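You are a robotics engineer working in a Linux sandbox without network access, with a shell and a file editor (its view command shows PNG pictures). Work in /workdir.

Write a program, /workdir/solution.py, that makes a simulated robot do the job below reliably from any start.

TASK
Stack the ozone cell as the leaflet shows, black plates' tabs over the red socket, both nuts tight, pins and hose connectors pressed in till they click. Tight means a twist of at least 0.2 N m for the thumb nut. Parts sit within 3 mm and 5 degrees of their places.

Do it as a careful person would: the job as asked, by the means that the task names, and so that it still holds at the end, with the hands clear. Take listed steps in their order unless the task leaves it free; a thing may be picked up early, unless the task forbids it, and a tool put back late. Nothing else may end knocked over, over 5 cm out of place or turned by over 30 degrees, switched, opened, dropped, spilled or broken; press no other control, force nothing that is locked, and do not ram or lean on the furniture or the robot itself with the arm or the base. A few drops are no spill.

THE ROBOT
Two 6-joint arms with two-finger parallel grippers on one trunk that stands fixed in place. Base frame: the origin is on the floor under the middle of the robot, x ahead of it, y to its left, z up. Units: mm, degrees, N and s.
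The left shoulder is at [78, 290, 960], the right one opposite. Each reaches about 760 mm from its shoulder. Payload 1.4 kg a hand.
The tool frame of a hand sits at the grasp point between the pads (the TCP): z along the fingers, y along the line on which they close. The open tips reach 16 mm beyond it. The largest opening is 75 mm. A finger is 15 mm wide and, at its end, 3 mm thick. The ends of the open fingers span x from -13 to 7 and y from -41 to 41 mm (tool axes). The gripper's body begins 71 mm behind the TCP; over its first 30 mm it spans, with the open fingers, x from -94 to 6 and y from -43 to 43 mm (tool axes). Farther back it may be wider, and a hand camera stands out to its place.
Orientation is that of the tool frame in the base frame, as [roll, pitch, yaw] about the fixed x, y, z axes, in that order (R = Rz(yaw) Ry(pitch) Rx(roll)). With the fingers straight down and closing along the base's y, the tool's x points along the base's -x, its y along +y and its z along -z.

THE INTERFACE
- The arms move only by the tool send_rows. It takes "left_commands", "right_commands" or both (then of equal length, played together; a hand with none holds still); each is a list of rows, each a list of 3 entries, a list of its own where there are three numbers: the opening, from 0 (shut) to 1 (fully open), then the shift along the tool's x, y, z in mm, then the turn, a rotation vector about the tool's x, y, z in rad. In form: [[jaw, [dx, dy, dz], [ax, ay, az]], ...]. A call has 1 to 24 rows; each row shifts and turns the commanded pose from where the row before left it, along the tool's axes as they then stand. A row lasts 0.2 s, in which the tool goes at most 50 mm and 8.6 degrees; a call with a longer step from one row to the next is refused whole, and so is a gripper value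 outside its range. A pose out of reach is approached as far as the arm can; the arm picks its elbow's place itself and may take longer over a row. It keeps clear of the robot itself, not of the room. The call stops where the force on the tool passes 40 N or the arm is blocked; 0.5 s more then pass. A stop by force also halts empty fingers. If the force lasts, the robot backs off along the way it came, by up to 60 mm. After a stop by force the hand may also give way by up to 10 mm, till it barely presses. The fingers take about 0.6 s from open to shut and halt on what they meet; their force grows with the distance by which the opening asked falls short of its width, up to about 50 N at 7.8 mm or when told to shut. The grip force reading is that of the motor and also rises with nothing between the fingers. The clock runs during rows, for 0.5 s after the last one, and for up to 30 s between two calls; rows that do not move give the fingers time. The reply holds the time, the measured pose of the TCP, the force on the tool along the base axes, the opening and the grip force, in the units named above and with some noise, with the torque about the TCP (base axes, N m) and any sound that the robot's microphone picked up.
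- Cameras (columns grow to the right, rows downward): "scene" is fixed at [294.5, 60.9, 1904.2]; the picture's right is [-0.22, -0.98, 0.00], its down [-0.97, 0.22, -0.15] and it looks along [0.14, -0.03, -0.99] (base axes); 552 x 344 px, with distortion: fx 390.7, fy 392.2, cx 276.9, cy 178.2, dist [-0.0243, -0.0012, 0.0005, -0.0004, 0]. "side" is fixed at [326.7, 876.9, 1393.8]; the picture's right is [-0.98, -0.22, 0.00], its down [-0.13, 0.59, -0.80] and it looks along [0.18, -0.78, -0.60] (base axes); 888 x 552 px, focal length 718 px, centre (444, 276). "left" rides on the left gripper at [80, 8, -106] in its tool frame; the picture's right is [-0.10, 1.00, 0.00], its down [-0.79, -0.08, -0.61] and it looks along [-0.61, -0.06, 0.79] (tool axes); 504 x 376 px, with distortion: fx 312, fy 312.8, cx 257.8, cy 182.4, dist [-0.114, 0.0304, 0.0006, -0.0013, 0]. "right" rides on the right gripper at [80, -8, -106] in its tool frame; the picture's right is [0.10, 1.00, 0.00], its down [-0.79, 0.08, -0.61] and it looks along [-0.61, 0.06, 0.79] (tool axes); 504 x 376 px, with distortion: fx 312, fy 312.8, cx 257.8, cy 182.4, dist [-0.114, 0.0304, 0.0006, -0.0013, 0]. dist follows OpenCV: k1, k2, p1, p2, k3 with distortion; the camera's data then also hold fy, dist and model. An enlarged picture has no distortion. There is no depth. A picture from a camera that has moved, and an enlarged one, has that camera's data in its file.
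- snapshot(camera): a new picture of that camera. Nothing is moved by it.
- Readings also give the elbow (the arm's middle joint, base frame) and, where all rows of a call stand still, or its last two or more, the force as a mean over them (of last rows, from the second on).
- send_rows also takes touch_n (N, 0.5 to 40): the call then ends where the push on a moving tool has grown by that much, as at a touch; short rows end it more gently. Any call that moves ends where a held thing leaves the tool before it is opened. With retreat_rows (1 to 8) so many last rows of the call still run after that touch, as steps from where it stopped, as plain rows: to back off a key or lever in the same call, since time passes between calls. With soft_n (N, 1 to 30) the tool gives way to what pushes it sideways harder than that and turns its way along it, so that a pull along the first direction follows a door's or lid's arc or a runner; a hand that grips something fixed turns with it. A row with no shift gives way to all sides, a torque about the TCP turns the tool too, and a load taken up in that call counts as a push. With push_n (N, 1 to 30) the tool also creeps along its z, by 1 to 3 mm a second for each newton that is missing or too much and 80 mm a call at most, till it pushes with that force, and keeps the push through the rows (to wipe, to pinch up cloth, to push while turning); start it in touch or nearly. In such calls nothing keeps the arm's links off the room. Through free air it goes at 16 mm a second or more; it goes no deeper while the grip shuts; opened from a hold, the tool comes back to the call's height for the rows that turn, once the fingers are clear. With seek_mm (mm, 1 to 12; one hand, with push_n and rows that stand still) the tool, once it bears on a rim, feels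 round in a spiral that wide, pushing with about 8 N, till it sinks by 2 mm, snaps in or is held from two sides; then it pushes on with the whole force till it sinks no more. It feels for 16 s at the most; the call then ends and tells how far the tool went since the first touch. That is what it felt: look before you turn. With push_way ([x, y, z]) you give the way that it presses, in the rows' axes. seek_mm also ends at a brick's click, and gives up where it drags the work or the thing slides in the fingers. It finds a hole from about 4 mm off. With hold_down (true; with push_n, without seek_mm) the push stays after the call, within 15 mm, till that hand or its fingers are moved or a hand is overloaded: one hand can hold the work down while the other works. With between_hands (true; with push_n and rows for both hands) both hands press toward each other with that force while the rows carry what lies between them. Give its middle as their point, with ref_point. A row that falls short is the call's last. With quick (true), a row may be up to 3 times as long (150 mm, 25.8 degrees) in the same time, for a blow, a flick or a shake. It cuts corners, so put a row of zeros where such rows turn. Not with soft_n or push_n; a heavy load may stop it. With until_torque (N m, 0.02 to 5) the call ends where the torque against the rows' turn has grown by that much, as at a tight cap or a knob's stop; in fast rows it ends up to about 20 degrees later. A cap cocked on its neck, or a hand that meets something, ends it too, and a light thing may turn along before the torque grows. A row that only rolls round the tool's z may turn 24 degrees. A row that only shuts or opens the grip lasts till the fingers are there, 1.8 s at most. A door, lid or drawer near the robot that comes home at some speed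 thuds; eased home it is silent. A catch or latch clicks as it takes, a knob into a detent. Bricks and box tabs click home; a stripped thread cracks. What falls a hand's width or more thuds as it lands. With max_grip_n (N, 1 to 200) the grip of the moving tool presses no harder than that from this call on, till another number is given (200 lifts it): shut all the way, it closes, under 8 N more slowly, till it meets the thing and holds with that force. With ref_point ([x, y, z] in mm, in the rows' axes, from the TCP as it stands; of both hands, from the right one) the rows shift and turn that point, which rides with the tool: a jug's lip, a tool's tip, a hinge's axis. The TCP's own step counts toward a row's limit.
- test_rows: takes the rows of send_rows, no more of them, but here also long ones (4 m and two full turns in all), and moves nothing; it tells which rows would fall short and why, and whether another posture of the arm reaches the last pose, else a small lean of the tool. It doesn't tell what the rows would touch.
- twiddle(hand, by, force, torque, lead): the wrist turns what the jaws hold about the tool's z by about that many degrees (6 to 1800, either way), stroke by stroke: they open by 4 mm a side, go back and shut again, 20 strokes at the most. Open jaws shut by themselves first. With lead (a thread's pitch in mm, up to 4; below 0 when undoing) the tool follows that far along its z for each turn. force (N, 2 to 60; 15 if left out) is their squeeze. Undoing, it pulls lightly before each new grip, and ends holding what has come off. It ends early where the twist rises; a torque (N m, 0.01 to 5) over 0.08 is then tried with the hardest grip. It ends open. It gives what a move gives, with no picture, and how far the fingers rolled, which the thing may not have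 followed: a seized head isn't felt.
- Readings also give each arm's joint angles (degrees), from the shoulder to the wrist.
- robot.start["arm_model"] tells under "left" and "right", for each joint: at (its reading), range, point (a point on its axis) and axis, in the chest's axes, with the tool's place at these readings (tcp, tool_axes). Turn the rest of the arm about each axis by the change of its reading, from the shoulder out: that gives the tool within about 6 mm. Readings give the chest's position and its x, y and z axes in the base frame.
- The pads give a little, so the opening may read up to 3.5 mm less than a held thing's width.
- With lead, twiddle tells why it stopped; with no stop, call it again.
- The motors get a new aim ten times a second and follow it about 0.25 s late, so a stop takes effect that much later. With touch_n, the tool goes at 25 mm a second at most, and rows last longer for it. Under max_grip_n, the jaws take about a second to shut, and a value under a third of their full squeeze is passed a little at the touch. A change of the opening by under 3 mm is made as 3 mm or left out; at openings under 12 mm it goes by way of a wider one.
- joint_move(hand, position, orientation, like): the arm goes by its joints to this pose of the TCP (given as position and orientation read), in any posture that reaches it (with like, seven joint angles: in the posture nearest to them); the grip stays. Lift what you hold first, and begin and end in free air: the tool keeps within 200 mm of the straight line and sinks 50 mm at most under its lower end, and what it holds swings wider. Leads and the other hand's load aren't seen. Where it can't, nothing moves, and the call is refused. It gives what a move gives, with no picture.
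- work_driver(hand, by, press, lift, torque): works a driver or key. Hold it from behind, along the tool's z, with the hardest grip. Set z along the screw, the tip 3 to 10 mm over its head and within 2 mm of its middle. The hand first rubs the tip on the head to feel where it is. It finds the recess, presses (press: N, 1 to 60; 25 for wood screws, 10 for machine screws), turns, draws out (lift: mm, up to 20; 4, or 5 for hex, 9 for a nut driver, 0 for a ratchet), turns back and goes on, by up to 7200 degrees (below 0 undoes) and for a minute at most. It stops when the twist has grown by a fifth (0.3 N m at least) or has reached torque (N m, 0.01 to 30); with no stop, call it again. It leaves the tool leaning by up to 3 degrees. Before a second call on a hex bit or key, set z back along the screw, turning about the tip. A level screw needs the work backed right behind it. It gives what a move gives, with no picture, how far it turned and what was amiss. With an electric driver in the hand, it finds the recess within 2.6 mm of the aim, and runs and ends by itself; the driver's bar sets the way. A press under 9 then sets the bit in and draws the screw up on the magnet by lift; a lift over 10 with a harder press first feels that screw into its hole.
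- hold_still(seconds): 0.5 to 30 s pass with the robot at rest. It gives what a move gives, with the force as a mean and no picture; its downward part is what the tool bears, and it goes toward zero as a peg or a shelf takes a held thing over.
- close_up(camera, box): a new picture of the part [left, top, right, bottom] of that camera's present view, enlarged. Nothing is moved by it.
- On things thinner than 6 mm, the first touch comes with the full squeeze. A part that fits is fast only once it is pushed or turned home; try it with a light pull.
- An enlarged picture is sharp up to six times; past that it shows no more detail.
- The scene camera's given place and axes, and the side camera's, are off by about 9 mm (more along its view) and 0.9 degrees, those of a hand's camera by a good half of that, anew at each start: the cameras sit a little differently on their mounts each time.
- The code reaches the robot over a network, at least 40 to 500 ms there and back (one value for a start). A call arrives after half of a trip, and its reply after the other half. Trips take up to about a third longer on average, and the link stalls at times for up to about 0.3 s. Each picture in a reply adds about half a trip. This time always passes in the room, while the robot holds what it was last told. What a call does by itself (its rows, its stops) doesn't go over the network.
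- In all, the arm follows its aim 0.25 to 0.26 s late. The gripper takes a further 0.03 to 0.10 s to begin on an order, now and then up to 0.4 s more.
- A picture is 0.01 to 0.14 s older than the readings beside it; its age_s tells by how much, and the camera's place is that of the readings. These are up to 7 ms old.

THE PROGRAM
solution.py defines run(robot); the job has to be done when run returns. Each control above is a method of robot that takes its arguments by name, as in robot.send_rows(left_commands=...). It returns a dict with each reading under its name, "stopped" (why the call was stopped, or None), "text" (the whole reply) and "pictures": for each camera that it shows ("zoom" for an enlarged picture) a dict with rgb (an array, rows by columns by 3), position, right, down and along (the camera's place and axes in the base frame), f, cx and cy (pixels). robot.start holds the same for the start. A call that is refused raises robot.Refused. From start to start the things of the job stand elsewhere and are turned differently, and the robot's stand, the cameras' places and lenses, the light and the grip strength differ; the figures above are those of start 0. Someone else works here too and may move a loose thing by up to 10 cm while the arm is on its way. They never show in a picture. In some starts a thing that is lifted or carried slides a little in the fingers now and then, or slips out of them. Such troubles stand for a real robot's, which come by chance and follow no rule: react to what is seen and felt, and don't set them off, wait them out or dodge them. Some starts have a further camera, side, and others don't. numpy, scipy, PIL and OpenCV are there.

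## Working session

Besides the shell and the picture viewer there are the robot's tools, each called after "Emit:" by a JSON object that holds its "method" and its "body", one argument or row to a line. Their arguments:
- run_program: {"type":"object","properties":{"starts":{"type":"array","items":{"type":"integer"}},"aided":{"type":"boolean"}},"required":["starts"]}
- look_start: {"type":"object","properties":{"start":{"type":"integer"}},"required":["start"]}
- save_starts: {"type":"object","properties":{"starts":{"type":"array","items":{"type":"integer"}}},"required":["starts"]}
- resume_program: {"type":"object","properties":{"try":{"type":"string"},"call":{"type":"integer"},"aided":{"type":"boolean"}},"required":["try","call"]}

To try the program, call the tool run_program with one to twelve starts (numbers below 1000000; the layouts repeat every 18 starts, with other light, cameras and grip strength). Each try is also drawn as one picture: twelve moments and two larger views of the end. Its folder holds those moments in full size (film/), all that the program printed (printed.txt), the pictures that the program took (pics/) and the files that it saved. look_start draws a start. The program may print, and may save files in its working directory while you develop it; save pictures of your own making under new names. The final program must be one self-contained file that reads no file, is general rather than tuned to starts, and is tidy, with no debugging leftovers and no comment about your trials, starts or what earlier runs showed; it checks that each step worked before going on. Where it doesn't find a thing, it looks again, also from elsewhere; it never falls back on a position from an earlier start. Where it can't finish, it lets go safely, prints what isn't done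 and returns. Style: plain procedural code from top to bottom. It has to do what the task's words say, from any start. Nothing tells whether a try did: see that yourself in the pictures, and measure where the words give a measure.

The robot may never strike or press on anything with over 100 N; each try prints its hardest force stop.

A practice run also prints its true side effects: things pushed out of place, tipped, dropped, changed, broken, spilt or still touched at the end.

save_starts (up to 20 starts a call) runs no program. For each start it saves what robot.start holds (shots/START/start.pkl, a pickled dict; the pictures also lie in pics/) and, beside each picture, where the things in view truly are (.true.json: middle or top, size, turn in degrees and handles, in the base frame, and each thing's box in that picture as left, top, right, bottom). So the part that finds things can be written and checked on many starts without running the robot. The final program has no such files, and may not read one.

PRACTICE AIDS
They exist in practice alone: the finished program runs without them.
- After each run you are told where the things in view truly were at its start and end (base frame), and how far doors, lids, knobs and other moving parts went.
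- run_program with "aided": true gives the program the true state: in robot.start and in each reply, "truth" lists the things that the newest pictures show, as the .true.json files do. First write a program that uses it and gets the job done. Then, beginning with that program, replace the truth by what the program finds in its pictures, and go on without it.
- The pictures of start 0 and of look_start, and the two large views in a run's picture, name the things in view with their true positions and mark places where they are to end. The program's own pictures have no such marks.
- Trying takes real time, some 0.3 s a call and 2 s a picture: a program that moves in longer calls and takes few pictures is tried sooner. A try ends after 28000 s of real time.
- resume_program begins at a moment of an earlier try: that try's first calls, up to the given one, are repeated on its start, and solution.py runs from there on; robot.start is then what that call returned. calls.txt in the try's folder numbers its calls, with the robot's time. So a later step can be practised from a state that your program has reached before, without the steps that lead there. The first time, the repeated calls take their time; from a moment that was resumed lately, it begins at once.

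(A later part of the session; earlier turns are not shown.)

```bash
cd /workdir; wc -l src/*.py dev/*.py; cat build.sh
```

```text
   167 src/10_geometry.py
   145 src/20_models.py
   140 src/30_edges.py
   190 src/40_motion.py
   258 src/50_seeing.py
   323 src/55_survey.py
   350 src/60_planning.py
   235 src/70_handling.py
   254 src/75_fitting.py
    80 src/77_plugs.py
   125 src/80_job.py
     2 dev/L.py
     9 dev/P.py
    77 dev/debug.py
    22 dev/dims.py
    84 dev/e10.py
    29 dev/e11.py
    20 dev/e12.py
    18 dev/e13.py
    29 dev/e14.py
    22 dev/e2.py
    21 dev/e3.py
    12 dev/e4.py
    35 dev/kin.py
    80 dev/lib0.py
     6 dev/m1.py
    21 dev/m2.py
    18 dev/meas.py
    34 dev/n1.py
    42 dev/n10.py
    22 dev/n2.py
    46 dev/n3.py
    24 dev/n4.py
    28 dev/n5.py
    30 dev/n6.py
    38 dev/n7.py
    38 dev/n8.py
    22 dev/n9.py
     8 dev/nlib.py
     6 dev/o1.py
    14 dev/o2.py
    23 dev/o3.py
     9 dev/o4.py
    13 dev/o5.py
    25 dev/o6.py
    22 dev/o7.py
    13 dev/o8.py
    12 dev/q1.py
    20 dev/q2.py
    15 dev/q3.py
    26 dev/q4.py
     8 dev/s1.py
     9 dev/t1.py
    13 dev/t10.py
    14 dev/t11.py
    15 dev/t12.py
    19 dev/t13.py
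    27 dev/t2.py
    30 dev/t3.py
    14 dev/t4.py
    10 dev/t5.py
    11 dev/t6.py
    48 dev/t7.py
     8 dev/t8.py
    12 dev/v1.py
     9 dev/v2.py
    17 dev/v3.py
    10 dev/v4.py
    17 dev/v5.py
   121 dev/vis0.py
  3714 total
#!/bin/bash
# ./build.sh            -> final program
# ./build.sh dev/x.py   -> library + debugging hooks + test main
cd /workdir
if [ -z "$1" ]; then python3 - <<'P'
import glob
open('solution.py','w').write('\n\n'.join(open(f).read().strip('\n')+'\n' for f in sorted(glob.glob('src/*.py'))))
P
else (for f in src/*.py; do cat $f; echo; echo; done; cat dev/debug.py; for f in "$@"; do cat $f; done) > solution.py; fi
python3 -m py_compile solution.py
```

```bash
cd /workdir; cat src/10_geometry.py src/20_models.py
```

```text
"""Builds the ozone cell: gaskets and plates, end plate, bushes, nuts, pins, hose connectors.

The overhead camera finds the parts roughly. The hand cameras then fit edge models to
them, which also tells how far the arms truly lie from their readings. Every part is
measured in the fingers before it is set down, and looked at again afterwards.
Lengths are in mm; poses are 4 x 4 matrices in the base frame.
"""
import cv2
import numpy as np
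from scipy.spatial.transform import Rotation

rad, deg, norm = np.radians, np.degrees, np.linalg.norm
UP = np.array([0.0, 0.0, 1.0])
TABLE = 740.0
SIDE = {'left': 1.0, 'right': -1.0}
OTHER = {'left': 'right', 'right': 'left'}

S = {}        # the robot, its last reply and the estimate of the arms' errors
ARM = {}      # per hand: commanded pose, jaw, camera mount, what it holds
THINGS = []   # everything known on the table


class Trouble(Exception):
    """A step did not work out."""


class Stopped(Trouble):
    """The robot ended a call early."""


# ---------------------------------------------------------------- geometry

def rx(a):
    c, s = np.cos(a), np.sin(a)
    return np.array([[1, 0, 0], [0, c, -s], [0, s, c]])


def ry(a):
    c, s = np.cos(a), np.sin(a)
    return np.array([[c, 0, s], [0, 1, 0], [-s, 0, c]])


def rz(a):
    c, s = np.cos(a), np.sin(a)
    return np.array([[c, -s, 0], [s, c, 0], [0, 0, 1]])


def rotm(v):
    return cv2.Rodrigues(np.asarray(v, float))[0]


def rotvec(R):
    return Rotation.from_matrix(R).as_rotvec()


def pose(R=np.eye(3), p=(0, 0, 0)):
    T = np.eye(4)
    T[:3, :3], T[:3, 3] = R, p
    return T


def flat(x, y, z, yaw=0.0):
    return pose(rz(yaw), (x, y, z))


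def inv(T):
    return pose(T[:3, :3].T, -T[:3, :3].T @ T[:3, 3])


def apply(T, P):
    return np.asarray(P, float) @ T[:3, :3].T + T[:3, 3]


def nudged(T, x):
    """T, shifted and turned along its own axes by the six numbers x."""
    return T @ pose(rotm(x[3:]), x[:3])


def twist(D):
    return np.r_[D[:3, 3], rotvec(D[:3, :3])]


def shifted(T, v):
    return pose(T[:3, :3], T[:3, 3] + v)


def raised(T, dz):
    return shifted(T, UP * dz)


def yaw_of(T):
    return np.arctan2(T[1, 0], T[0, 0])


def wrap(a):
    return (a + np.pi) % (2 * np.pi) - np.pi


def unit(v):
    return v / norm(v)


def heading(a):
    return np.array([np.cos(a), np.sin(a), 0.0])


def downward(yaw, lean=0.0, way=0.0):
    """Tool axes with the fingers down, turned by yaw, and leant to point toward the azimuth way."""
    return rotm(heading(way - np.pi / 2) * lean) @ rz(yaw) @ np.diag([-1.0, 1.0, -1.0])


# ---------------------------------------------------------------- kinematics

JOINT_LOW = rad([-140, -80, 24, -87, -87, -117])
JOINT_HIGH = rad([140, 115, 172, 87, 87, 117])


def shoulder(hand):
    return np.array([60.0, 300.0 * SIDE[hand], 960.0])


def bearing(hand, p):
    d = p - shoulder(hand)
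    return np.arctan2(d[1], d[0])


def reach_to(hand, p):
    return norm((p - shoulder(hand))[:2])


def forward(hand, q):
    R = rz(q[0])
    p = shoulder(hand) + R @ [20, 0, 0]
    for angle, link in zip(q[1:4], ([0, 0, 264], [-60, 0, 245], [0, 0, 74])):
        R = R @ ry(angle)
        p = p + R @ link
    R = R @ rx(q[4]) @ rz(q[5])
    return pose(R, p + R @ [44, 0, 166.4])


def inverse(hand, T):
    """Joint angles for one tool pose or many, elbow up; NaN where a pose is out of reach."""
    R = T[..., :3, :3]
    w = R @ [-44, 0, -166.4] + T[..., :3, 3] - shoulder(hand)
    turn = np.arctan2(w[..., 1], w[..., 0])
    c, s = np.cos(turn)[..., None], np.sin(turn)[..., None]
    ahead, aside = c * R[..., 0, :] + s * R[..., 1, :], c * R[..., 1, :] - s * R[..., 0, :]
    pitch = np.arctan2(ahead[..., 2], R[..., 2, 2]) % (2 * np.pi)
    r, z = np.hypot(w[..., 0], w[..., 1]) - 20 - 74 * np.sin(pitch), w[..., 2] - 74 * np.cos(pitch)
    fore = np.hypot(60, 245)
    c = (r * r + z * z - 264 ** 2 - fore ** 2) / (2 * 264 * fore)
    bend = np.where(np.abs(c) <= 1, np.arccos(c.clip(-1, 1)), np.nan)
    upper = np.arctan2(r, z) - np.arctan2(fore * np.sin(bend), 264 + fore * c)
    elbow = bend + np.arctan2(60, 245)
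    return np.stack([turn, upper, elbow, pitch - upper - elbow,
                     -np.arcsin(aside[..., 2].clip(-1, 1)), np.arctan2(aside[..., 0], aside[..., 1])], -1)


def jacobian(hand, q):
    """Motion of the TCP and turn of the tool, in base axes, for each joint."""
    T = forward(hand, q)
    J = np.zeros((6, 6))
    for j, e in enumerate(np.eye(6) * 1e-5):
        U = forward(hand, q + e)
        D = U[:3, :3] @ T[:3, :3].T
        J[:, j] = np.r_[U[:3, 3] - T[:3, 3], D[2, 1], D[0, 2], D[1, 0]] / 1e-5
    return J
# ---------------------------------------------------------------- shapes of the parts

def box(x0, x1, y0, y1, z0, z1, foot=True):
    return 'box', np.array([x0, y0, z0], float), np.array([x1, y1, z1], float), foot


def rod(x, r, z0, z1, foot=True, top=None):
    return 'rod', x, 0.0, r, z0, z1, foot, r if top is None else top


def ring(x, y, r, z):
    return 'ring', x, y, r, z


def frame(x0, x1, y0, y1, z):
    return 'frame', x0, x1, y0, y1, z


FLAT = ('gasket', 'black plate', 'grey plate', 'end plate')
PINS = ('red pin', 'black pin')
PLUGS = PINS + ('connector',)
THICK = dict(zip(FLAT, (5.0, 2.0, 2.0, 12.0)))
STUD_X, SOCKET_X, PORT_X = 62.0, 98.5, 20.0
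FEET, BED_Z, STUD_Z, SOCKET_Z = 4.0, 24.0, 94.5, 22.0

PLATE = ([box(-75, 75, -26, 26, 0, 2), box(74, 109, -12, 12, 0, 2), ring(SOCKET_X, 0, 5, 2)]
         + [ring(x, 0, 4, 2) for x in (-STUD_X, STUD_X)]
         + [ring(x, y, 3, 2) for x in (-36, -12, 12, 36) for y in (-8, 8)])
PIN = [rod(0, 1.8, 0, 2.5, top=3), rod(0, 3, 2.5, 58, False), rod(0, 6, 58, 59.5, top=7.5), rod(0, 7.5, 59.5, 80, False),
       rod(0, 7.5, 80, 82, False, 5.5)]
SHAPE = {
    'gasket': [box(-75, 75, -26, 26, 0, 5), frame(-46, 46, -16, 16, 5),
               ring(STUD_X, 0, 4, 5), ring(-STUD_X, 0, 4, 5)],
    'black plate': PLATE,
    'grey plate': PLATE,
    'end plate': [box(-75, 75, -26, 26, 0, 12)]
    + [s for k in (-1, 1) for s in (ring(k * STUD_X, 0, 4, 12), rod(k * PORT_X, 9, 12, 18),
                                    ring(k * PORT_X, 0, 4.3, 18))],
    'base': [box(-119.4, 119.4, -49.7, 49.7, 0, 10), box(-75, 75, -26, 26, 10, BED_Z)]
    + [s for k in (-1, 1) for s in (rod(k * STUD_X, 3, BED_Z, 77), rod(k * STUD_X, 3, 77, 93, False),
                                    rod(k * STUD_X, 3, 93, STUD_Z, False, 2), rod(k * SOCKET_X, 10, 10, SOCKET_Z),
                                    ring(k * SOCKET_X, 0, 3.2, SOCKET_Z),
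                                    frame(k * SOCKET_X - 18, k * SOCKET_X + 18, 29, 43, 10.2))],
    'bush': [rod(0, 8.8, 0, 9.9), ring(0, 0, 3.6, 10)],
    'nut': [rod(0, 8, 0, 5.2), rod(0, 13, 5.2, 15.3), rod(0, 13, 15.3, 16, False, 12.4), ring(0, 0, 3.2, 16)],
    'red pin': PIN,
    'black pin': PIN,
    'connector': [rod(0, 3, 0, 1.3, top=4), rod(0, 4, 1.3, 14, False), rod(0, 7, 14, 15, top=8), rod(0, 8, 15, 31, False),
                  rod(0, 8, 31, 32, False, 7), rod(0, 5, 32, 37.2, False), rod(0, 5.6, 37.2, 42.3, top=4.6),
                  rod(0, 5.6, 42.3, 47.5, top=4.6), ring(0, 0, 3, 47.5)],
    'holder': [box(-100, 100, -22.5, 22.5, 0, 35)],
    'rack': [box(-59, 59, -156, 156, 0, 5), box(-59, -49, -156, 156, 5, 17), box(49, 59, -156, 156, 5, 17)],
    'small rack': [box(-59, 59, -32, 32, 0, 5), box(-59, -49, -32, 32, 5, 17), box(49, 59, -32, 32, 5, 17)],
}

# Corners of a finger: x, thickness outward from the pad, z.
FINGER = np.array([[6, 0, 16], [7.4, 1.9, 14.6], [8.3, 6.4, -13.5], [7.6, 24.9, -55],
                   [-8.7, 0, 16.8], [-36.3, 0, -30]])
FINGER_EDGES = [(0, 1), (1, 2), (2, 3), (0, 4), (4, 5)]


def finger(points, side, width):
    return np.asarray(points, float) * [1, side, 1] + [0, side * width / 2, 0]


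def segment(a, b, step):
    a, b = np.array(a, float), np.array(b, float)
    n = max(1, int(norm(b - a) / step))
    return a + np.outer((np.arange(n) + 0.5) / n, b - a), np.tile(unit(b - a), (n, 1))


def circle(x, y, r, z, step):
    n = max(12, int(3 * np.pi * r / step))
    a = np.arange(n) * 2 * np.pi / n
    return (np.c_[x + r * np.cos(a), y + r * np.sin(a), np.full(n, z)],
            np.c_[-np.sin(a), np.cos(a), np.zeros(n)])


def hidden(shape, eye, P, grow=-0.3):
    """Which of the points P lie behind the shape's solids as seen from the eye."""
    d = P - eye
    d = np.where(np.abs(d) < 1e-9, 1e-9, d)
    end = 1 - 0.6 / norm(d, axis=1)
    out = np.zeros(len(P), bool)
    for s in shape:
        if s[0] == 'part':
            back = inv(s[2])
            out |= hidden(s[1], apply(back, eye), apply(back, P), grow)
            continue
        if s[0] == 'box':
            a, b = (s[1] - grow - eye) / d, (s[2] + grow - eye) / d
            t0, t1 = np.minimum(a, b).max(1), np.maximum(a, b).min(1)
        elif s[0] == 'rod':
            o = eye[:2] - s[1:3]
            A, B = (d[:, :2] ** 2).sum(1), d[:, :2] @ o
            root = np.sqrt(np.maximum(B * B - A * (o @ o - (min(s[3], s[7]) + grow) ** 2), 0))
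            a, b = (s[4] - grow - eye[2]) / d[:, 2], (s[5] + grow - eye[2]) / d[:, 2]
            t0 = np.maximum((-B - root) / A, np.minimum(a, b))
            t1 = np.minimum((-B + root) / A, np.maximum(a, b))
        else:
            continue
        out |= (t0 < t1) & (t0 < end) & (t1 > 0)
    return out


def outline(shape, eye, step):
    """Points and tangents along those edges of a shape that the eye sees."""
    E = []
    for s in shape:
        if s[0] == 'part':
            P, t = outline(s[1], apply(inv(s[2]), eye), step)
            E.append((apply(s[2], P), t @ s[2][:3, :3].T))
        elif s[0] == 'line':
            E.append(segment(s[1], s[2], step))
        elif s[0] == 'ring':
            E.append(circle(*s[1:], step))
        elif s[0] == 'frame':
            _, x0, x1, y0, y1, z = s
            c = [(x0, y0, z), (x1, y0, z), (x1, y1, z), (x0, y1, z)]
            E += [segment(c[i - 1], c[i], step) for i in range(4)]
        elif s[0] == 'box':
            (x0, y0, z0), (x1, y1, z1) = s[1], s[2]
            c = [(x0, y0), (x1, y0), (x1, y1), (x0, y1)]
            faces = [eye[1] < y0, eye[0] > x1, eye[1] > y1, eye[0] < x0]
            for i in range(4):
                a, b = c[i], c[(i + 1) % 4]
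                E.append(segment((*a, z1), (*b, z1), step))
                if faces[i] and s[3]:
                    E.append(segment((*a, z0), (*b, z0), step))
                if (faces[i] or faces[i - 1]) and z1 - z0 > 6:
                    E.append(segment((*a, z0), (*a, z1), step))
        else:
            _, x, y, r0, z0, z1, foot, r1 = s
            for r, z, cap in [(r1, z1, eye[2] > z1)] + [(r0, z0, eye[2] < z0)] * foot:
                P, t = circle(x, y, r, z, step)
                m = cap | (((eye[:2] - P[:, :2]) * (P[:, :2] - [x, y])).sum(1) > 0)
                E.append((P[m], t[m]))
            o = eye[:2] - [x, y]
            graze = (r0 + (r1 - r0) * (eye[2] - z0) / (z1 - z0)) / max(norm(o), 1e-6)
            if abs(graze) < 0.95:
                for a in np.arctan2(o[1], o[0]) + np.array([1, -1]) * np.arccos(graze):
                    E.append(segment([x, y, z0] + r0 * heading(a), [x, y, z1] + r1 * heading(a), step))
    P, t = (np.concatenate(a) for a in zip(*E))
    m = ~hidden(shape, eye, P)
    return P[m], t[m]
```

```bash
cd /workdir; cat src/55_survey.py
```

```text
# ---------------------------------------------------------------- finding things with the overhead camera

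NEEDED = {'base': 1, 'gasket': 5, 'black plate': 2, 'grey plate': 2, 'end plate': 1, 'bush': 2, 'nut': 2,
          'red pin': 1, 'black pin': 1, 'connector': 2}
FURNITURE = {'rack': 2, 'small rack': 1, 'holder': 1}
CELL, CORNER, CELLS = 1.5, np.array([-80.0, -800.0]), (680, 1160)
MAP_Z = 757.0


def level_grid(z, every=1):
    x, y = np.mgrid[:CELLS[0]:every, :CELLS[1]:every] * CELL + CORNER[:, None, None]
    return np.stack([x, y, np.full(x.shape, z)], -1)


def largest_hull(mask, narrowest):
    mask = cv2.morphologyEx(mask.astype(np.uint8), cv2.MORPH_OPEN, np.ones((narrowest, narrowest)))
    _, labels, stats, _ = cv2.connectedComponentsWithStats(mask)
    largest = (labels == 1 + stats[1:, 4].argmax()).astype(np.uint8)
    return cv2.fillConvexPoly(largest, cv2.convexHull(cv2.findNonZero(largest)), 1) > 0


def overhead_tiles():
    """Enlarged overhead pictures that together show the table as far as the arms reach."""
    wide = call_camera('snapshot', camera='scene')
    P = level_grid(TABLE, 6)
    uv = pixels(wide, apply(inv(camera_of(wide)[0]), P))
    c = sample(cv2.GaussianBlur(wide['rgb'], (0, 0), 1), uv).astype(float)
    bluish = (c[..., 2] > 0.9 * c[..., 1]) & (c[..., 2] > 0.98 * c[..., 0]) & (c[..., 1] > 45)
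    mat = largest_hull(bluish, 3)
    near = np.minimum(*[norm(P[..., :2] - shoulder(h)[:2], axis=-1) for h in SIDE]) < 770
    U, whole = uv[mat & near], np.array(wide['rgb'].shape[1::-1])
    low, high = np.maximum(U.min(0) - 5, 0), np.minimum(U.max(0) + 5, whole)
    size = whole * 1.25 * wide['f'] / (wide['position'][2] - TABLE)
    count = np.ceil((high - low - 0.15 * size) / (0.85 * size)).astype(int).clip(1)
    corners = [np.maximum([u, v], 0) for u in np.linspace(low[0], high[0] - size[0], count[0])
               for v in np.linspace(low[1], high[1] - size[1], count[1])]
    return [call_camera('close_up', camera='scene', box=[int(v) for v in np.r_[c, np.minimum(c + size, whole)]])
            for c in corners if ((U > c) & (U < c + size)).all(1).sum() > 30]


def inset(pic, P):
    """Pixels of points in an overhead picture, and how far they lie inside its border."""
    uv = pixels(pic, apply(inv(camera_of(pic)[0]), P))
    return uv, np.minimum(uv, np.array(pic['rgb'].shape[1::-1]) - 1 - uv).min(-1)


def like_mat(colour):
    return (np.abs(np.log(colour[..., :2] / colour[..., 2:])) < [0.17, 0.13]).all(-1)


def table_map(tiles):
    """The tiles as one picture of the table from straight above, with the mat's colour as one."""
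    P = level_grid(MAP_Z)
    total, weight = np.zeros(P.shape), np.zeros(CELLS)
    for pic in tiles:
        uv, inside = inset(pic, P)
        total += inside.clip(0, 20)[..., None] * sample(pic['rgb'], uv)
        weight += inside.clip(0, 20)
    image = total / np.maximum(weight, 1e-6)[..., None] + 4
    image /= np.median(image[(weight > 0) & (image[..., 2] > image[..., 0])], axis=0)
    image[~largest_hull(like_mat(image) & (weight > 0), 7) | (weight == 0)] = 1
    return image.astype(np.float32)


def cells_of(P):
    """Column and row in the map at which points show."""
    eye = S['eye']
    P = eye + (P - eye) * ((MAP_Z - eye[2]) / (P[..., 2:] - eye[2]))
    return ((P[..., :2] - CORNER) / CELL)[..., ::-1]


def place_of(cell, z):
    P = np.r_[np.array(cell[::-1]) * CELL + CORNER, MAP_Z]
    return S['eye'] + (P - S['eye']) * (z - S['eye'][2]) / (MAP_Z - S['eye'][2])


def colour_at(image, T, points):
    return np.median(sample(image, cells_of(apply(T, points))[None])[0], axis=0)


def paint(mask, T, x0, x1, y0, y1, value=1):
    corners = cells_of(apply(T, [[x0, y0, 0], [x1, y0, 0], [x1, y1, 0], [x0, y1, 0]]))
    cv2.fillConvexPoly(mask, corners.round().astype(np.int32), value)


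def strips(image):
    """Places and turns of all outlines as large as a gasket or plate."""
    shade = cv2.GaussianBlur(np.log(image), (0, 0), 0.8)
    gx, gy = (cv2.Sobel(shade, cv2.CV_32F, *d, scale=1 / 8) for d in ((1, 0), (0, 1)))
    xx, xy, yy = (gx * gx).sum(2), (gx * gy).sum(2), (gy * gy).sum(2)
    best, turn = np.zeros(CELLS, np.float32), np.zeros(CELLS)
    for a in rad(np.arange(0, 180, 3)):
        u, v = np.array([np.sin(a), np.cos(a)]), np.array([np.cos(a), -np.sin(a)])
        across, along = (np.sqrt(np.abs(xx * n[0] ** 2 + 2 * xy * n[0] * n[1] + yy * n[1] ** 2)) for n in (v, u))
        sides = []
        for edge, way, out, half, off in ((across - along, u, v, 72, 26), (along - across, v, u, 24, 75)):
            kernel = np.zeros((101, 101), np.float32)
            cv2.line(kernel, *[tuple(int(c) for c in (50 + k * way * half / CELL).round()) for k in (-1, 1)], 1)
            edge = cv2.dilate(edge.clip(0) / (edge.clip(0) + 0.04), np.ones((2, 2))).astype(np.float32)
            run_of_edge = cv2.filter2D(edge, -1, kernel / kernel.sum())
            sides += [cv2.warpAffine(run_of_edge, np.c_[np.eye(2), k * out * off / CELL - 0.5], CELLS[::-1])
                      for k in (-1, 1)]
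        score = np.abs(sides[0] * sides[1]) ** 0.5 * np.abs(sides[2] * sides[3]) ** 0.25
        turn[score > best] = a
        best = np.maximum(best, score)
    found = []
    while len(found) < 25 and best.max() > 0.25:
        row, column = np.unravel_index(best.argmax(), CELLS)
        found.append(((column, row), turn[row, column]))
        paint(best, pose(rz(turn[row, column]), place_of((column, row), MAP_Z)), -60, 60, -20, 20, 0)
    return found


def kind_of_strip(image, cell, turn):
    """What such an outline is, by its colours, and its pose; None where it is none of the parts."""
    T = pose(rz(turn), place_of(cell, MAP_Z))
    rim = [[x, y, 0] for x in (-66, -50, -24, 0, 24, 50, 66) for y in (-20, 20)]
    body = colour_at(image, T, rim)
    if np.median(np.abs(np.log(sample(image, cells_of(apply(T, rim))[None])[0] / body))) > 0.08:
        return None
    if body[0] > 1.85 * body[1]:
        return 'gasket', T
    if not 1.03 < body[0] / body[2] < 1.65:
        return None
    if all(colour_at(image, T, circle(x, 0, 6, 0, 3)[0]).mean() < 0.78 * body.mean() for x in (-PORT_X, PORT_X)):
        return 'end plate', pose(rz(turn), place_of(cell, TABLE + 12) - UP * 12)
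    tab = [[x, y, 0] for x in (80, 85, 90, 104) for y in (-8, 8)]
    unlike = [np.abs(np.log(colour_at(image, T @ pose(rz(k)), tab) / body)).max() for k in (0, np.pi)]
    if min(unlike) < 0.2:
        return 'black plate' if body[1] < 0.75 else 'grey plate', T @ pose(rz(np.pi * np.argmin(unlike)))
    ways = [pose(rz(turn + k), place_of(cell, TABLE + FEET + BED_Z) - UP * BED_Z) for k in (0, np.pi)]
    sockets = [colour_at(image, B, circle(SOCKET_X, 0, 6.5, SOCKET_Z, 3)[0]) for B in ways]
    redness = [c[0] / c[1] for c in sockets]
    return ('base', ways[int(np.argmax(redness))]) if max(redness) > 1.6 and body[1] > 1.1 else None


def round_about(image, cell, radius):
    return sample(image, cell + circle(0, 0, 1, 0, 0.5)[0][None, :, :2] * radius / CELL)[0]


def stands_out(shade, cell, radius):
    """By how much a round patch exceeds what lies round it, on most sides."""
    return float(np.percentile(round_about(shade, cell, radius - 3) - round_about(shade, cell, radius + 5), 35))


def holes(shade):
    """Middles of all small dark spots."""
    depth = np.min([cv2.warpAffine(shade, np.c_[np.eye(2), heading(a)[:2] * 5.7 / CELL], CELLS[::-1])
                    for a in np.arange(8) * np.pi / 4], axis=0) - shade
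    depth[:20] = depth[-20:] = depth[:, :20] = depth[:, -20:] = 0
    return np.argwhere((depth > 0.2) & (depth == cv2.dilate(depth, np.ones((9, 9)))))[:, ::-1]


def blobs(mask, narrowest):
    """Middle, turn, length and breadth (mm) of each patch that is at least so narrow."""
    disc = cv2.getStructuringElement(cv2.MORPH_ELLIPSE, (int(narrowest / CELL) | 1,) * 2)
    mask = cv2.morphologyEx(mask.astype(np.uint8), cv2.MORPH_OPEN, disc)
    found = []
    for contour in cv2.findContours(mask, cv2.RETR_EXTERNAL, cv2.CHAIN_APPROX_NONE)[0]:
        middle, (a, b), angle = cv2.minAreaRect(contour)
        found.append((middle, rad(90 - angle if a > b else -angle), (max(a, b) + 1) * CELL, (min(a, b) + 1) * CELL))
    return found


def filled(mask, gap):
    disc = cv2.getStructuringElement(cv2.MORPH_ELLIPSE, (int(gap / CELL) | 1,) * 2)
    return cv2.morphologyEx(mask.astype(np.uint8), cv2.MORPH_CLOSE, disc)


def find_large(image, taken):
    """The base, the flat parts, the racks and the pins' holder; marks where they lie."""
    red, green, blue = image.transpose(2, 0, 1)
    wood = ((red > 1.65 * blue) & (red > 1.15 * green)).astype(np.uint8)
    found = []
    for kind, T in filter(None, (kind_of_strip(image, *strip) for strip in strips(image))):
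        if all(norm((T - U)[:2, 3]) > 45 for _, U in found):
            found.append((kind, T))
            paint(taken, T, *((-122, 122, -52, 52) if kind == 'base' else (-77, 77, -28, 28)))
            paint(taken, T, 0, 111 if kind in ('black plate', 'grey plate') else 0, -14, 14)
    plain_wood = wood * (red < 1.8 * green)
    wood[cv2.dilate(taken, np.ones((3, 3))) > 0] = 0
    for i, (kind, T) in enumerate(found):
        if kind in FLAT[:3]:
            beside = np.zeros(CELLS, np.uint8)
            paint(beside, T, -60, 60, -42, 42)
            if (plain_wood * beside).sum() * CELL ** 2 > 350:
                paint(wood, T, -59, 59, -37, 37)
            else:
                found[i] = kind, pose(T[:3, :3], place_of(cells_of(T[:3, 3]), TABLE))
    wood = filled(wood, 13)
    for middle, turn, length, breadth in blobs(wood, 100):
        if 270 < length < 360 and breadth < 150:
            found.append(('rack', pose(rz(turn + np.pi / 2), place_of(middle, MAP_Z) - UP * 17)))
            paint(wood, raised(found[-1][1], 17), -68, 68, -170, 170, 0)
    for middle, turn, length, breadth in blobs(wood, 31):
        if 140 < length < 240 and breadth < 68:
            found.append(('holder', pose(rz(turn), place_of(middle, TABLE + 25) - UP * 25)))
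            paint(taken, raised(found[-1][1], 25), -102, 102, -26, 26)
        elif 100 < length < 140 and 50 < breadth < 95:
            found.append(('small rack', pose(rz(turn), place_of(middle, MAP_Z) - UP * 17)))
    return found


def floor_under(cell, large, rise):
    """Height of what a point rests on that shows in this cell and lies so high over its support."""
    tops = [TABLE]
    for kind, T in large:
        for _, low, high, _ in (s for s in SHAPE[kind] if s[0] == 'box'):
            p = apply(inv(T), place_of(cell, T[2, 3] + high[2] + rise))[:2]
            if (p > low[:2] + 1).all() and (p < high[:2] - 1).all():
                tops.append(T[2, 3] + high[2])
    return max(tops)


def laid(kind, cell, way, large):
    """The pose of a lying pin or connector whose middle shows in this cell, as it rests on what is under it."""
    rods = [s for s in SHAPE[kind] if s[0] == 'rod']
    half = rods[-1][5] / 2
    along = np.arange(1, 2 * half, 2.0)
    radii = [max(s[3] for s in rods if s[4] <= d <= s[5]) for d in along]
    lowest = np.array([r + floor_under(cell + (d - half) * way[1::-1] / CELL, large, r) for d, r in zip(along, radii)])
    slopes = np.tan(rad(np.arange(-30, 31)))
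    heights = (lowest - np.outer(slopes, along - half)).max(1)
    axis = unit(way + UP * slopes[heights.argmin()])
    return pose(rz(np.arctan2(way[1], way[0])) @ ry(np.arccos(axis[2])), place_of(cell, heights.min()) - half * axis)


def find_small(image, taken, large):
    """Connectors, pins, nuts and bushes, the likeliest first."""
    red, green, blue = cv2.GaussianBlur(image, (0, 0), 0.7).transpose(2, 0, 1)
    found = []
    bright_blue = filled(blue > 1.6 * red, 5)
    for middle, turn, length, breadth in blobs(bright_blue, 5):
        if 30 < length < 60 and 11 < breadth < 25:
            ways = [laid('connector', middle, heading(a), large) for a in (turn, turn + np.pi)]
            barb = [[0, y, z] for y in np.arange(-9, 9.1) for z in np.arange(34.0, 45)]
            bulk = [sample(bright_blue * 100, cells_of(apply(T, barb))[None]).mean() for T in ways]
            found.append((length / 47, 'connector', ways[int(np.argmax(bulk))]))
    for kind, mask, shade in (('red pin', red > 2.1 * green, np.log(red / green)),
                              ('black pin', (green < 0.7) & (red < 1.7 * blue), -np.log(green))):
        for H in (T for k, T in large if k == 'holder'):
            heads = apply(H, [[x, y, 77] for x in np.arange(-105, 106, 1.5) for y in np.arange(-12, 13, 1.5)])
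            scores = [stands_out(shade, c, 8) * mask[int(c[1]), int(c[0])] for c in cells_of(heads)]
            found.append((max(scores), kind, pose(p=heads[np.argmax(scores)] - UP * 71)))
    for cell in holes(np.log(image.mean(2))):
        rim, clear = round_about(image, cell, 6.2), like_mat(round_about(image, cell, 19)).mean()
        colour, hole = np.median(rim, axis=0), image[cell[1], cell[0]].mean()
        if taken[cell[1], cell[0]] or clear < 0.35 or np.log(rim / colour).std(0).max() > 0.3:
            continue
        if colour[1] > 1.35 * colour[2] and colour[0] < 1.8 * colour[1]:
            found.append((stands_out(np.log(green / blue), cell, 13), 'nut', flat(*place_of(cell, TABLE + 16)[:2], TABLE)))
        elif 1.04 < colour[0] / colour[2] < 1.6 and hole < 0.7 * colour.mean():
            found.append((stands_out(np.log(red / blue / green), cell, 9), 'bush', flat(*place_of(cell, TABLE + 10)[:2], TABLE)))
    return [(kind, T) for score, kind, T in sorted(found, key=lambda f: -f[0]) if score > 0.15]


def easel_outline(image, taken, B):
    """Outline of the leaflet's easel in the base's axes: what is large, no mat and behind the base."""
    behind = np.zeros(CELLS, np.uint8)
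    paint(behind, B, -500, 500, -700, -150)
    mask = cv2.morphologyEx(filled(~like_mat(image), 12) * behind * (taken == 0), cv2.MORPH_OPEN, np.ones((31, 31)))
    if not mask.any():
        return np.array([[-250, -200, 0], [250, -200, 0], [250, -500, 0], [-250, -500, 0]])
    corners = cv2.convexHull(cv2.findNonZero(largest_hull(mask, 1).astype(np.uint8)))[:, 0]
    return apply(inv(B), [place_of(cell, TABLE) for cell in corners])


def end_for_end(T):
    return T @ pose(rx(np.pi), (0, 0, 47.5))


def middle_of(kind, T):
    return apply(T, [0, 0, {'connector': 23, 'red pin': 41, 'black pin': 41}.get(kind, 0)])


def refined(tiles, kind, T):
    """Fit a find's shape in the tile that shows it best: share of edges, tile, pose in that camera, information."""
    pic = max(tiles, key=lambda tile: inset(tile, middle_of(kind, T))[1])
    back = inv(camera_of(pic)[0])
    if kind not in FLAT + ('base', 'bush', 'nut'):
        return 1.0, pic, back @ T, np.diag(1 / np.square([1.5, 1.5, 1.5, 0.04, 0.04, 0.02]))
    prior = [3, 3, 0.5, 0.005, 0.005, 0.03]
    U, share, _, H = fit(pic, SHAPE[kind], back @ T, prior, spans=(3, 2, 1.5, 1.5))
    return share, pic, U, H + np.diag(0.3 / np.square(prior))


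def survey(swing=110):
    """Look at the whole table from above; take up what is new, and what is no longer where it was."""
    for hand in SIDE:
        park(hand, swing)
    tiles = overhead_tiles()
    S['eye'] = camera_of(tiles[0])[0][:3, 3]
    image, taken = table_map(tiles), np.zeros(CELLS, np.uint8)
    found = find_large(image, taken)
    found += find_small(image, taken, found + [(t['kind'], t['T']) for t in things('rack', 'small rack')])
    built = [t['T'] for t in THINGS if t['kind'] == 'base']
    for kind, count in dict(NEEDED, **FURNITURE).items():
        rated = [(*refined(tiles, kind, T), T) for k, T in found if k == kind]
        known = [t for t in THINGS if t['kind'] == kind and t['state'] in ('loose', 'lost')]
        used = []
        new = []
        for share, pic, U, H, T in sorted(rated, key=lambda r: -r[0]):
            p = middle_of(kind, T)
            on_base = kind != 'base' and any((np.abs(apply(inv(B), p))[:2] < [110, 30]).all() for B in built)
            if share < 0.35 or on_base or any(norm(p - other) < 15 for other in used):
                continue
            used.append(p)
            same = [t for t in known if t['state'] == 'loose' and norm((middle_of(kind, t['T']) - p)[:2]) < 12]
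            if same:
                known = [t for t in known if t is not same[0]]
            else:
                new.append((pic, U, H, T))
        room = count - sum(t['kind'] == kind for t in THINGS)
        for pic, U, H, T in new[:len(known) + room]:
            if len(known):
                thing = known.pop(int(np.argmin([norm((t['T'] - T)[:2, 3]) for t in known])))
            else:
                thing = add_thing(kind, T, 1)
            set_pose(thing, T, 40, 10, np.r_[6, rad([8, 8])] if kind == 'connector' else RESTING)
            thing.update(state='loose', checked=False)
            absorb(pic, thing, U, H / 4)
    if things('base') and 'easel' not in S:
        S['easel'] = easel_outline(image, taken, things('base')[0]['T'])
```

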